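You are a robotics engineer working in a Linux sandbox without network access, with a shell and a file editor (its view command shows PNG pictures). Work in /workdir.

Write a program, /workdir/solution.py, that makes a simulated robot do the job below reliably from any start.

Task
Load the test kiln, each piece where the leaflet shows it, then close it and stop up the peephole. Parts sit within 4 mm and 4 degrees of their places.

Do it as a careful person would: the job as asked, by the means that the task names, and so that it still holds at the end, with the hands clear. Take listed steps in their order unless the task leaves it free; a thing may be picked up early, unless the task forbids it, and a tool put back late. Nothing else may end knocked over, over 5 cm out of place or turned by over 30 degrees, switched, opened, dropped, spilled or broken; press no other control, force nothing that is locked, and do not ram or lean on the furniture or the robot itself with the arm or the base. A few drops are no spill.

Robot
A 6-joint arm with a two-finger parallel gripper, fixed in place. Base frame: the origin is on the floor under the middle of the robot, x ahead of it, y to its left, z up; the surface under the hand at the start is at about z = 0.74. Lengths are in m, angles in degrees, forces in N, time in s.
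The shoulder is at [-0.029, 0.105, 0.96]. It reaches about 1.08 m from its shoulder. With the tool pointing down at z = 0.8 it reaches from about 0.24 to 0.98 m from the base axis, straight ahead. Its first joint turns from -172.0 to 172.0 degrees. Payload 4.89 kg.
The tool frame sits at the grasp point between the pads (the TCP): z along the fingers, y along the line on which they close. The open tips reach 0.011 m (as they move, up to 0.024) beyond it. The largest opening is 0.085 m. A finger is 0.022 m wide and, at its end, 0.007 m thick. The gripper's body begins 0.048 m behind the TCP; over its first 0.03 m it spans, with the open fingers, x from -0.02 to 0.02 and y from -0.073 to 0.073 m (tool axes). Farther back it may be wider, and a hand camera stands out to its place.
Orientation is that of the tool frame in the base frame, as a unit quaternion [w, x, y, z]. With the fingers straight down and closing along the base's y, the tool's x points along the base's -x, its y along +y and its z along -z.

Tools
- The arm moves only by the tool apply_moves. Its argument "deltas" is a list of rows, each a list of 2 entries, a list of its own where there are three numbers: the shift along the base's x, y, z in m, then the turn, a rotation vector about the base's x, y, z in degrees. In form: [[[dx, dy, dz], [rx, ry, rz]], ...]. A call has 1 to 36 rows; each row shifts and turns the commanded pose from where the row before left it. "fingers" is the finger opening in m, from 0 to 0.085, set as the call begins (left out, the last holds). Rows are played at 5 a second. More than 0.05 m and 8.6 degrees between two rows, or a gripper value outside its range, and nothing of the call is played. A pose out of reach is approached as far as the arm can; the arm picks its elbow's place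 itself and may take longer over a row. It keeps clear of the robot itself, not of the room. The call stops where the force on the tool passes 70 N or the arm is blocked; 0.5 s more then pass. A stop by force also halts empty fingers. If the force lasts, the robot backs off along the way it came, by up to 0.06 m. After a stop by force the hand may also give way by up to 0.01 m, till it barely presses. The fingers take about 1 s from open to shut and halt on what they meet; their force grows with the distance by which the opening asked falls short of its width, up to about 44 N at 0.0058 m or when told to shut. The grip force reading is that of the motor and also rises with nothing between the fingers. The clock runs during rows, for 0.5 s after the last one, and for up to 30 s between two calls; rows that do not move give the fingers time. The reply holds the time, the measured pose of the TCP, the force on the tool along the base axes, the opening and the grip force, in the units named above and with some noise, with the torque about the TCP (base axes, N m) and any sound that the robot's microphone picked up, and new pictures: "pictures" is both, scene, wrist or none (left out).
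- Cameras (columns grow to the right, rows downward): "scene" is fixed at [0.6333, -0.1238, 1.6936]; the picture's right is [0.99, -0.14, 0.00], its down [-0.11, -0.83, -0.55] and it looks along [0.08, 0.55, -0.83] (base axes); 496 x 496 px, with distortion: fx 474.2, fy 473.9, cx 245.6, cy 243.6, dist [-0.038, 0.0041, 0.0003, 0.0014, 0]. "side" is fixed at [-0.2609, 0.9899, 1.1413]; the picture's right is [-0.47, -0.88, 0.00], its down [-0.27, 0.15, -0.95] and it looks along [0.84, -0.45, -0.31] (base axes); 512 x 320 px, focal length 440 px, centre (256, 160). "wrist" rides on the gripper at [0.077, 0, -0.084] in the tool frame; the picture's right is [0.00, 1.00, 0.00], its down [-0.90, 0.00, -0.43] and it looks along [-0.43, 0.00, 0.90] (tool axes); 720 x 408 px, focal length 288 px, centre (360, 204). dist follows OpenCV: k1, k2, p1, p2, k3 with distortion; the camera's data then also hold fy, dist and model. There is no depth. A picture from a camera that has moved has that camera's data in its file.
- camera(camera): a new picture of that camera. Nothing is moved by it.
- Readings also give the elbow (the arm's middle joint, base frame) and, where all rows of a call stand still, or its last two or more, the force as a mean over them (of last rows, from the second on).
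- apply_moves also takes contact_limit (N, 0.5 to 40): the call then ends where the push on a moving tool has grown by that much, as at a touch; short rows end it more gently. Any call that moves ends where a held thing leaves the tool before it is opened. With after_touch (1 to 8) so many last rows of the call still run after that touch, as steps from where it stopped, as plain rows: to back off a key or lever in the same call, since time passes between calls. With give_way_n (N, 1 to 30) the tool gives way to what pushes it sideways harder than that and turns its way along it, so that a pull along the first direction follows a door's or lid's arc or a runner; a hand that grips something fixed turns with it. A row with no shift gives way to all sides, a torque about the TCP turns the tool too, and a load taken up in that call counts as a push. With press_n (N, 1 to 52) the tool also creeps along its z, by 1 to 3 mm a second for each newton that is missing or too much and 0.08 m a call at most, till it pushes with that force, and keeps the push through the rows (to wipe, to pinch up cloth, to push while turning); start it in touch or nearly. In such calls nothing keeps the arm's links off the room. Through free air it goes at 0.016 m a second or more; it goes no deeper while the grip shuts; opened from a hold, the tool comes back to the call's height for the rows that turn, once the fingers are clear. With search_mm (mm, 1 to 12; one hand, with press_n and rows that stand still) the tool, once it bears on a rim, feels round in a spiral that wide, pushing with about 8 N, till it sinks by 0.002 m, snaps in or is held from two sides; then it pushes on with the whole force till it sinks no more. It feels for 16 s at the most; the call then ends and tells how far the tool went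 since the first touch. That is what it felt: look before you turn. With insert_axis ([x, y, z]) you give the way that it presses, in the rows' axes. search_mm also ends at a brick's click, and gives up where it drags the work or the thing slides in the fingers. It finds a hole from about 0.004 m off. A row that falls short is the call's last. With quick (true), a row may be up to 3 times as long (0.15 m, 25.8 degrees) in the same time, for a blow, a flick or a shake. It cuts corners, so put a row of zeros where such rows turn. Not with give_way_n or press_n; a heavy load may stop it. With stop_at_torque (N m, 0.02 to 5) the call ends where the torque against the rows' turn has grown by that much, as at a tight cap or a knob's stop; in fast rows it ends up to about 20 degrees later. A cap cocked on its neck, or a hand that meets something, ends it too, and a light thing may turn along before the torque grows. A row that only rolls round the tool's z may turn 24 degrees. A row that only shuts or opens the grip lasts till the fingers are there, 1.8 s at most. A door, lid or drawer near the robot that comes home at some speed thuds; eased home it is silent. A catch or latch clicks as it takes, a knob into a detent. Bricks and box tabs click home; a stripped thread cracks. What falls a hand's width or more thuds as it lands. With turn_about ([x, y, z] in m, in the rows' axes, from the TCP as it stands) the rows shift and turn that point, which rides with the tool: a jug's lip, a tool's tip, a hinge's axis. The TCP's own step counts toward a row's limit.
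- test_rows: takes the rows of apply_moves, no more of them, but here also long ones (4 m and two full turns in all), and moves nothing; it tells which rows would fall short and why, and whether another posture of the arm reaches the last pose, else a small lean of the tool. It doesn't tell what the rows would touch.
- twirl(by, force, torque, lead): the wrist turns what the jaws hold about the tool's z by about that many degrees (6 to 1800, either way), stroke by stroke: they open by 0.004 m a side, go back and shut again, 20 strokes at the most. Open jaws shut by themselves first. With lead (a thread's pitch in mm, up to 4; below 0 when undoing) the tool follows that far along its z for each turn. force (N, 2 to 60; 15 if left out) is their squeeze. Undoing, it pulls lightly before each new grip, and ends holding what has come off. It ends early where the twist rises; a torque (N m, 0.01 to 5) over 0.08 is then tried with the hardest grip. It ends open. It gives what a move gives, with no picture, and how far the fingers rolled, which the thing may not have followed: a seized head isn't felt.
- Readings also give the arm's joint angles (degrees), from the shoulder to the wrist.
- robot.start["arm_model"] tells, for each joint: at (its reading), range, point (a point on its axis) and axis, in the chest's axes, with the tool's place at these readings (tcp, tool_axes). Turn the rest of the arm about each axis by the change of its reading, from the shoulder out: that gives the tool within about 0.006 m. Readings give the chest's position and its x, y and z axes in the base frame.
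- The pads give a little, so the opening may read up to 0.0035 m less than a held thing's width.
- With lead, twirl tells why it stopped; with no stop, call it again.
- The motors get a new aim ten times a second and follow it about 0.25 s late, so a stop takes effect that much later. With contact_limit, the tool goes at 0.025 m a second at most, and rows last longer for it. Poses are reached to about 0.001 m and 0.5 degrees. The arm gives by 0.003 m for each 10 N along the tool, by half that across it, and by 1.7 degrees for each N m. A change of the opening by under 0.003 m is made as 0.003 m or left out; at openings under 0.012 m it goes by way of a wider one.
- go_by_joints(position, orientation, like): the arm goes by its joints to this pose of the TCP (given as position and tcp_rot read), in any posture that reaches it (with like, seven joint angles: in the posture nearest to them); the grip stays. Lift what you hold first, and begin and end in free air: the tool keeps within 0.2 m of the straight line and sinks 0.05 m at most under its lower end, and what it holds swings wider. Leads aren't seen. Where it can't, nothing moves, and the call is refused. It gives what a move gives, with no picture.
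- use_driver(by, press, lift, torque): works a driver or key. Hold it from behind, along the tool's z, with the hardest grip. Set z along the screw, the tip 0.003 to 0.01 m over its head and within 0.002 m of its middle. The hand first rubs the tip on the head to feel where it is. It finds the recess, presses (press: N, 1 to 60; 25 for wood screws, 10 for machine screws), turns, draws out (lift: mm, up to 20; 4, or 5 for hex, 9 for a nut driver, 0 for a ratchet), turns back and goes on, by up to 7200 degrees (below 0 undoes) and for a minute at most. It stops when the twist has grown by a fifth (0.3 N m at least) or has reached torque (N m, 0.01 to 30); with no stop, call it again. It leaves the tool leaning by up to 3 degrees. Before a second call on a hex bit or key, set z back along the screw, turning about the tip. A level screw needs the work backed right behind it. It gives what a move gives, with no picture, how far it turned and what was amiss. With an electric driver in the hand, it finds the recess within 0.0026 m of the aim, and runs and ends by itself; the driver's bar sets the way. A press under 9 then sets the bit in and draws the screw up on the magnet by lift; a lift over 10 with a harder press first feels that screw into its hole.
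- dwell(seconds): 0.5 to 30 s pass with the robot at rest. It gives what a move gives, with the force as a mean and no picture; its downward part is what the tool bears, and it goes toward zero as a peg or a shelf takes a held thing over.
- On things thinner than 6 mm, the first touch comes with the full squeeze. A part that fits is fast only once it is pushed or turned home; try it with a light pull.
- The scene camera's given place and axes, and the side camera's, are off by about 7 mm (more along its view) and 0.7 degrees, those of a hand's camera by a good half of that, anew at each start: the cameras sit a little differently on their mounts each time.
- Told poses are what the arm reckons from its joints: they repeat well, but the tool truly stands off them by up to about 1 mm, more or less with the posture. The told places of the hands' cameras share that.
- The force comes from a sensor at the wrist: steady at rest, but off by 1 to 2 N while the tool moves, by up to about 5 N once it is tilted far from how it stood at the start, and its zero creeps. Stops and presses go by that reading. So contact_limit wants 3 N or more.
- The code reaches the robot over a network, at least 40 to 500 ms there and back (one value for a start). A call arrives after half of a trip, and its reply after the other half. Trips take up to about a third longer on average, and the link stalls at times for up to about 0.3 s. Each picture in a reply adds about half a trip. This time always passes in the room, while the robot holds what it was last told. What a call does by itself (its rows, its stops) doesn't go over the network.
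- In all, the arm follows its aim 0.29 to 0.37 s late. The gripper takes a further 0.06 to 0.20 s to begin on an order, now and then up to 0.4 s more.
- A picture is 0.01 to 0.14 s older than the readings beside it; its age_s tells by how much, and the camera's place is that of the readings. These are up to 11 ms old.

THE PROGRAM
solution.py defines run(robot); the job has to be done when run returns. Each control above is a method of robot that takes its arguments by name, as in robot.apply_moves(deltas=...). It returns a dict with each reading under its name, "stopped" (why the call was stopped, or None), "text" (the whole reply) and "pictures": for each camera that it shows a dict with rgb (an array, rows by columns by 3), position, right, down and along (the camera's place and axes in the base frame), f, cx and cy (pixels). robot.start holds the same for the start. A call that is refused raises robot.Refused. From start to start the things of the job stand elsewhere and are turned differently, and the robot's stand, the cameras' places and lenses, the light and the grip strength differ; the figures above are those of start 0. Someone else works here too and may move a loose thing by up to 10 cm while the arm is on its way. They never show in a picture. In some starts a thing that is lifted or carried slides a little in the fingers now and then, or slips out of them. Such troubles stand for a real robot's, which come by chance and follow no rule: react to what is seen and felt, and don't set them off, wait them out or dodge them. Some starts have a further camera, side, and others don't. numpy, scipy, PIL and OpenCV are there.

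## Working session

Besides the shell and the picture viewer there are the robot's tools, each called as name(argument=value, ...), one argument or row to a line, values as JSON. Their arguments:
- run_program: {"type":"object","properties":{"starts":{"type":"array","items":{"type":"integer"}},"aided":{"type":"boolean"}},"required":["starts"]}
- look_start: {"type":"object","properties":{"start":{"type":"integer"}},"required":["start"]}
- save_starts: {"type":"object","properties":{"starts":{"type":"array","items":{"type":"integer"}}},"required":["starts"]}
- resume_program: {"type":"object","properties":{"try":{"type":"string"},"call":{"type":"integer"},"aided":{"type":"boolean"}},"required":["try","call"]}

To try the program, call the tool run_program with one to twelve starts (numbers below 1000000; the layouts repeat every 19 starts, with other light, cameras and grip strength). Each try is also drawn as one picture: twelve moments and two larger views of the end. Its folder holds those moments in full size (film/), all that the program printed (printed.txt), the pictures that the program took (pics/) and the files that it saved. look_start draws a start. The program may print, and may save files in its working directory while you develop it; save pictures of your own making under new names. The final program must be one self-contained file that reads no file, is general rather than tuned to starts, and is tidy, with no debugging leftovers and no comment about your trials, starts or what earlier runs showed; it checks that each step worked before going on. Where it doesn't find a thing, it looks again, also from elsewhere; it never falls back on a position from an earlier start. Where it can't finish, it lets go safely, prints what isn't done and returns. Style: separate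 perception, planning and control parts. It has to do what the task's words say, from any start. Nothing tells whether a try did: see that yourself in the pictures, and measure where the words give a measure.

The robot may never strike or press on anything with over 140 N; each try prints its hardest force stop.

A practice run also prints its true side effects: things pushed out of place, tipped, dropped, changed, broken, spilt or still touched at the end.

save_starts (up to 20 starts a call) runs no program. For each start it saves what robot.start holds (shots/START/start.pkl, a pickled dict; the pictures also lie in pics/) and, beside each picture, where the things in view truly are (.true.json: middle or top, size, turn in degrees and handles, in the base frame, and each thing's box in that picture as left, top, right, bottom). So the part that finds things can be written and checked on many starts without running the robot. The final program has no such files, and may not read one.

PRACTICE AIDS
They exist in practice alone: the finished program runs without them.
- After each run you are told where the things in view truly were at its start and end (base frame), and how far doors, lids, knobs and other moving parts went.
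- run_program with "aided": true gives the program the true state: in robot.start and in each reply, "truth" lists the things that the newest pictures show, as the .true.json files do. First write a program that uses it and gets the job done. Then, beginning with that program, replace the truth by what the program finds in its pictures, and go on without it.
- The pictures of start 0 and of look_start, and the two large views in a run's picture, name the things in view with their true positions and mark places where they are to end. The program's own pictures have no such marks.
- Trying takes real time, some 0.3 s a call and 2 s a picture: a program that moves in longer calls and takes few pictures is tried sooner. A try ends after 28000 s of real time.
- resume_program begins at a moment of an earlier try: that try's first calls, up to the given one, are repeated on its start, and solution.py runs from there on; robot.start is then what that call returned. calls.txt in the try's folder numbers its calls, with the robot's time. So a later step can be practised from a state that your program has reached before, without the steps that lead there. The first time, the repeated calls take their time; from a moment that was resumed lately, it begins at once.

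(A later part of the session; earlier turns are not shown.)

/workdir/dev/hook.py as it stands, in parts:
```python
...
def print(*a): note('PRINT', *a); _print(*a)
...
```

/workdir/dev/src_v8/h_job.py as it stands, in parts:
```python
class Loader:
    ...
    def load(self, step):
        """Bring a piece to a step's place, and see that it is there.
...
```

View /workdir/view/b354.png

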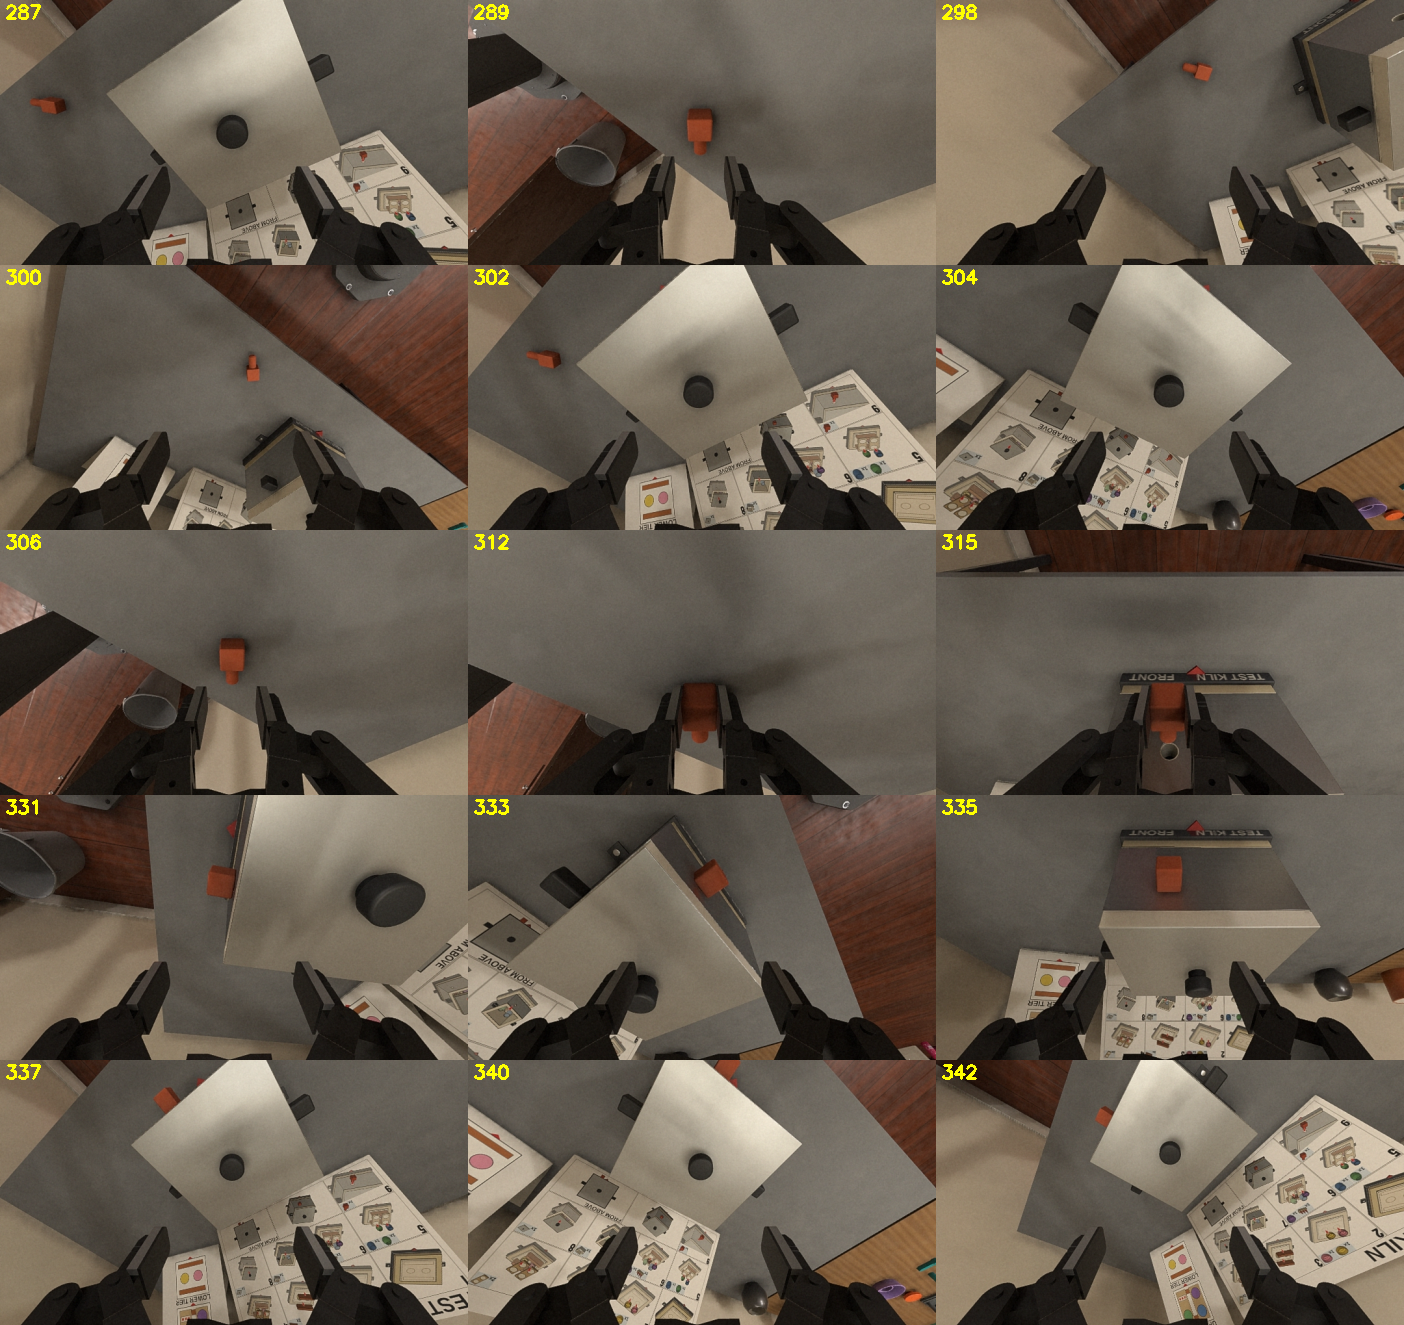

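```bash
cd /workdir && python - <<'E'
import json,glob,numpy as np,cv2
num=lambda f:int(f.split('/')[-1].split('_')[0])
rows=[]
for s in (351,352,353,355):
    fs=sorted(glob.glob(f'runs/054_start{s}/pics/*_wrist.json'),key=num)
    P=np.array([json.load(open(f))['position'] for f in fs])
    print(s,' '.join(f'{num(f)}:{p[2]:.2f}' for f,p in zip(fs[11:],P[11:])))
E
```

```text
351 31:1.12 34:0.92 40:0.85 45:0.96 54:0.96 57:0.92 68:1.09 71:1.09 73:1.08 76:1.08 80:0.92 86:0.85 89:0.96 98:0.96 101:0.93 106:0.86 110:0.98 119:0.98 121:0.93 127:0.86 130:0.98 139:0.98 141:1.08 143:1.08 146:0.92 151:0.85 155:1.00 162:1.00 165:0.90 170:0.83 174:0.98 182:0.98 184:0.92 189:0.85 193:1.01 200:1.01 203:0.93 208:0.86 211:1.02 219:1.02 221:0.92 227:0.85 230:1.01 237:1.01 240:0.89 245:0.83 248:0.98 256:0.98 258:1.08 260:1.08 262:0.96 264:0.96 267:0.94 272:0.87 275:1.05 287:1.05 290:1.08 292:1.08 294:0.93 299:0.86 302:1.07 310:1.07 312:0.93 317:0.86 321:0.96 329:0.97 344:1.02 346:1.02 350:0.99 370:1.02 372:1.02 374:0.99 376:1.13 378:1.13 380:1.18 382:1.18 384:1.13
352 29:1.12 32:0.92 38:0.85 43:0.96 52:0.96 55:0.92 61:0.85 65:0.97 73:0.96 76:0.95 82:0.88 85:0.99 94:0.99 97:0.93 102:0.86 106:0.98 115:0.98 117:1.09 119:1.08 122:0.92 127:0.85 131:1.00 139:1.00 141:0.90 151:1.09 153:1.09 156:1.08 158:1.08 160:0.90 166:0.83 169:0.98 177:0.98 179:0.93 185:0.86 188:1.01 196:1.01 198:0.93 203:0.86 207:1.02 214:1.02 216:0.92 222:0.85 225:1.01 233:1.01 235:0.93 240:0.86 244:1.02 251:1.01 253:1.08 255:1.08 258:0.96 260:0.96 262:0.99 268:0.92 271:1.09 280:1.09 282:1.08 284:1.08 286:0.95 292:0.88 295:1.09 302:1.09 305:0.91 310:0.84 313:0.93 329:1.02 331:1.02 333:0.99 336:1.14 338:1.13
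353 29:1.12 32:0.92 38:0.85 42:0.96 52:0.96 55:0.92 61:0.85 65:0.96 73:0.96 76:0.96 82:0.89 85:1.00 94:1.00 97:0.93 102:0.86 106:0.98 115:0.98 117:1.08 119:1.08 122:0.92 127:0.85 131:1.00 139:1.00 141:0.90 147:0.83 150:0.98 158:0.98 160:0.93 170:1.09 173:1.09 175:1.08 177:1.08 179:0.92 185:0.86 188:1.01 196:1.01 198:0.93 204:0.86 207:1.02 215:1.02 217:0.92 222:0.85 226:1.01 233:1.01 235:0.93 241:0.86 244:1.02 251:1.01 254:1.08 256:1.08 258:0.96 260:0.96 263:0.99 268:0.91 272:1.09 283:1.09 285:1.08 287:1.08 290:0.95 295:0.88 298:1.09 306:1.09 308:0.91 313:0.84 317:0.93 333:1.02 335:1.02 337:0.99 339:0.92 342:1.13 344:1.13
355 28:1.12 31:0.92 37:0.85 41:0.97 50:0.97 53:0.92 60:0.85 63:0.96 72:0.96 75:0.94 81:0.86 85:0.98 93:0.98 96:0.93 101:0.86 105:1.09 107:1.09 110:1.09 112:1.08 114:0.93 120:0.86 124:0.98 132:0.98 134:1.08 136:1.09 138:0.92 144:0.85 149:1.09 151:1.09 153:1.08 155:1.08 158:0.92 163:0.85 166:1.00 174:1.00 176:0.91 182:0.83 185:0.98 193:0.98 195:0.93 205:1.09 207:1.09 209:1.09 212:1.09 214:0.91 219:0.84 222:1.00 230:1.00 232:0.93 238:0.86 241:1.02 248:1.02 251:0.92 256:0.85 259:1.01 267:1.01 269:0.93 274:0.86 277:1.02 285:1.02 287:1.08 289:1.08 291:0.96 294:0.96 296:0.99 301:0.92 304:1.09 314:1.09 316:1.09 318:1.08 321:0.93 326:0.86 329:1.07 336:1.07 339:0.91 344:0.84 347:0.93 362:1.02 364:1.02 366:0.99 377:1.02 379:1.02 381:0.99 383:1.14 385:1.13
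```

```bash
cd /workdir && python - <<'E'
import cv2,numpy as np
R={351:(57,68,80),352:(141,151,160),353:(160,170,179),355:(195,205,214)}
rows=[]
for s,ns in R.items():
    r=[]
    for n in ns:
        im=cv2.resize(cv2.imread(f'runs/054_start{s}/pics/{n:03d}_wrist.png'),None,fx=.7,fy=.7,interpolation=cv2.INTER_AREA);cv2.putText(im,f'{s}/{n}',(5,18),0,.6,(0,255,255),2);r.append(im)
    rows.append(np.hstack(r))
cv2.imwrite('view/a.png',np.vstack(rows))
E
cmp solution.py dev/final_054.py && echo final; grep -n -i -E "start [0-9]|trial|earlier run|debug|TODO" solution.py; head -30 solution.py
```

```text
final
"""Load the test kiln as its leaflet shows, close it and stop up the peephole.

The file has five parts: geometry, the catalogue of things, perception, planning and control.
Poses are 4 x 4 matrices in the robot's base frame; lengths are in m and angles in degrees.
"""
import contextlib
import copy
import functools
import itertools
from collections import Counter, namedtuple

import cv2
import numpy as np
from scipy.spatial import ConvexHull
from scipy.spatial.transform import Rotation

# ======================================================================================
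# Geometry
# ======================================================================================

MM = 0.001
X, Y, Z = np.eye(3)


def shift(vector):
    """The pose that only shifts."""
    pose = np.eye(4)
    pose[:3, 3] = vector
    return pose
```

View /workdir/view/a.png

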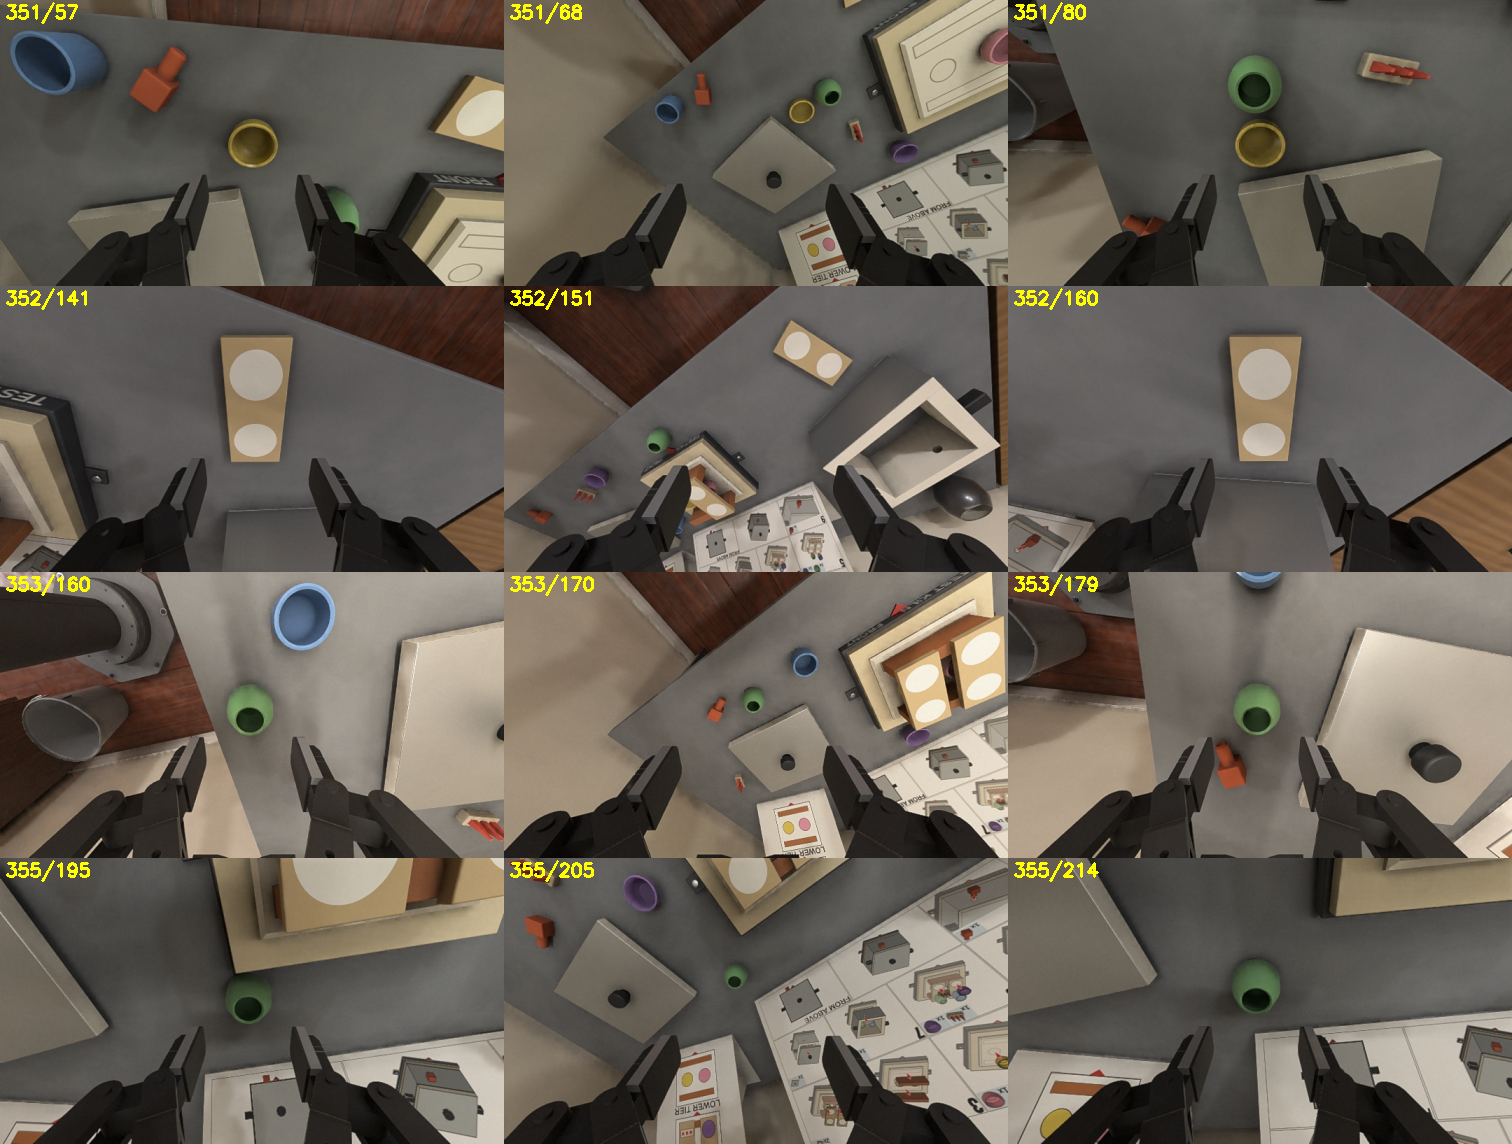

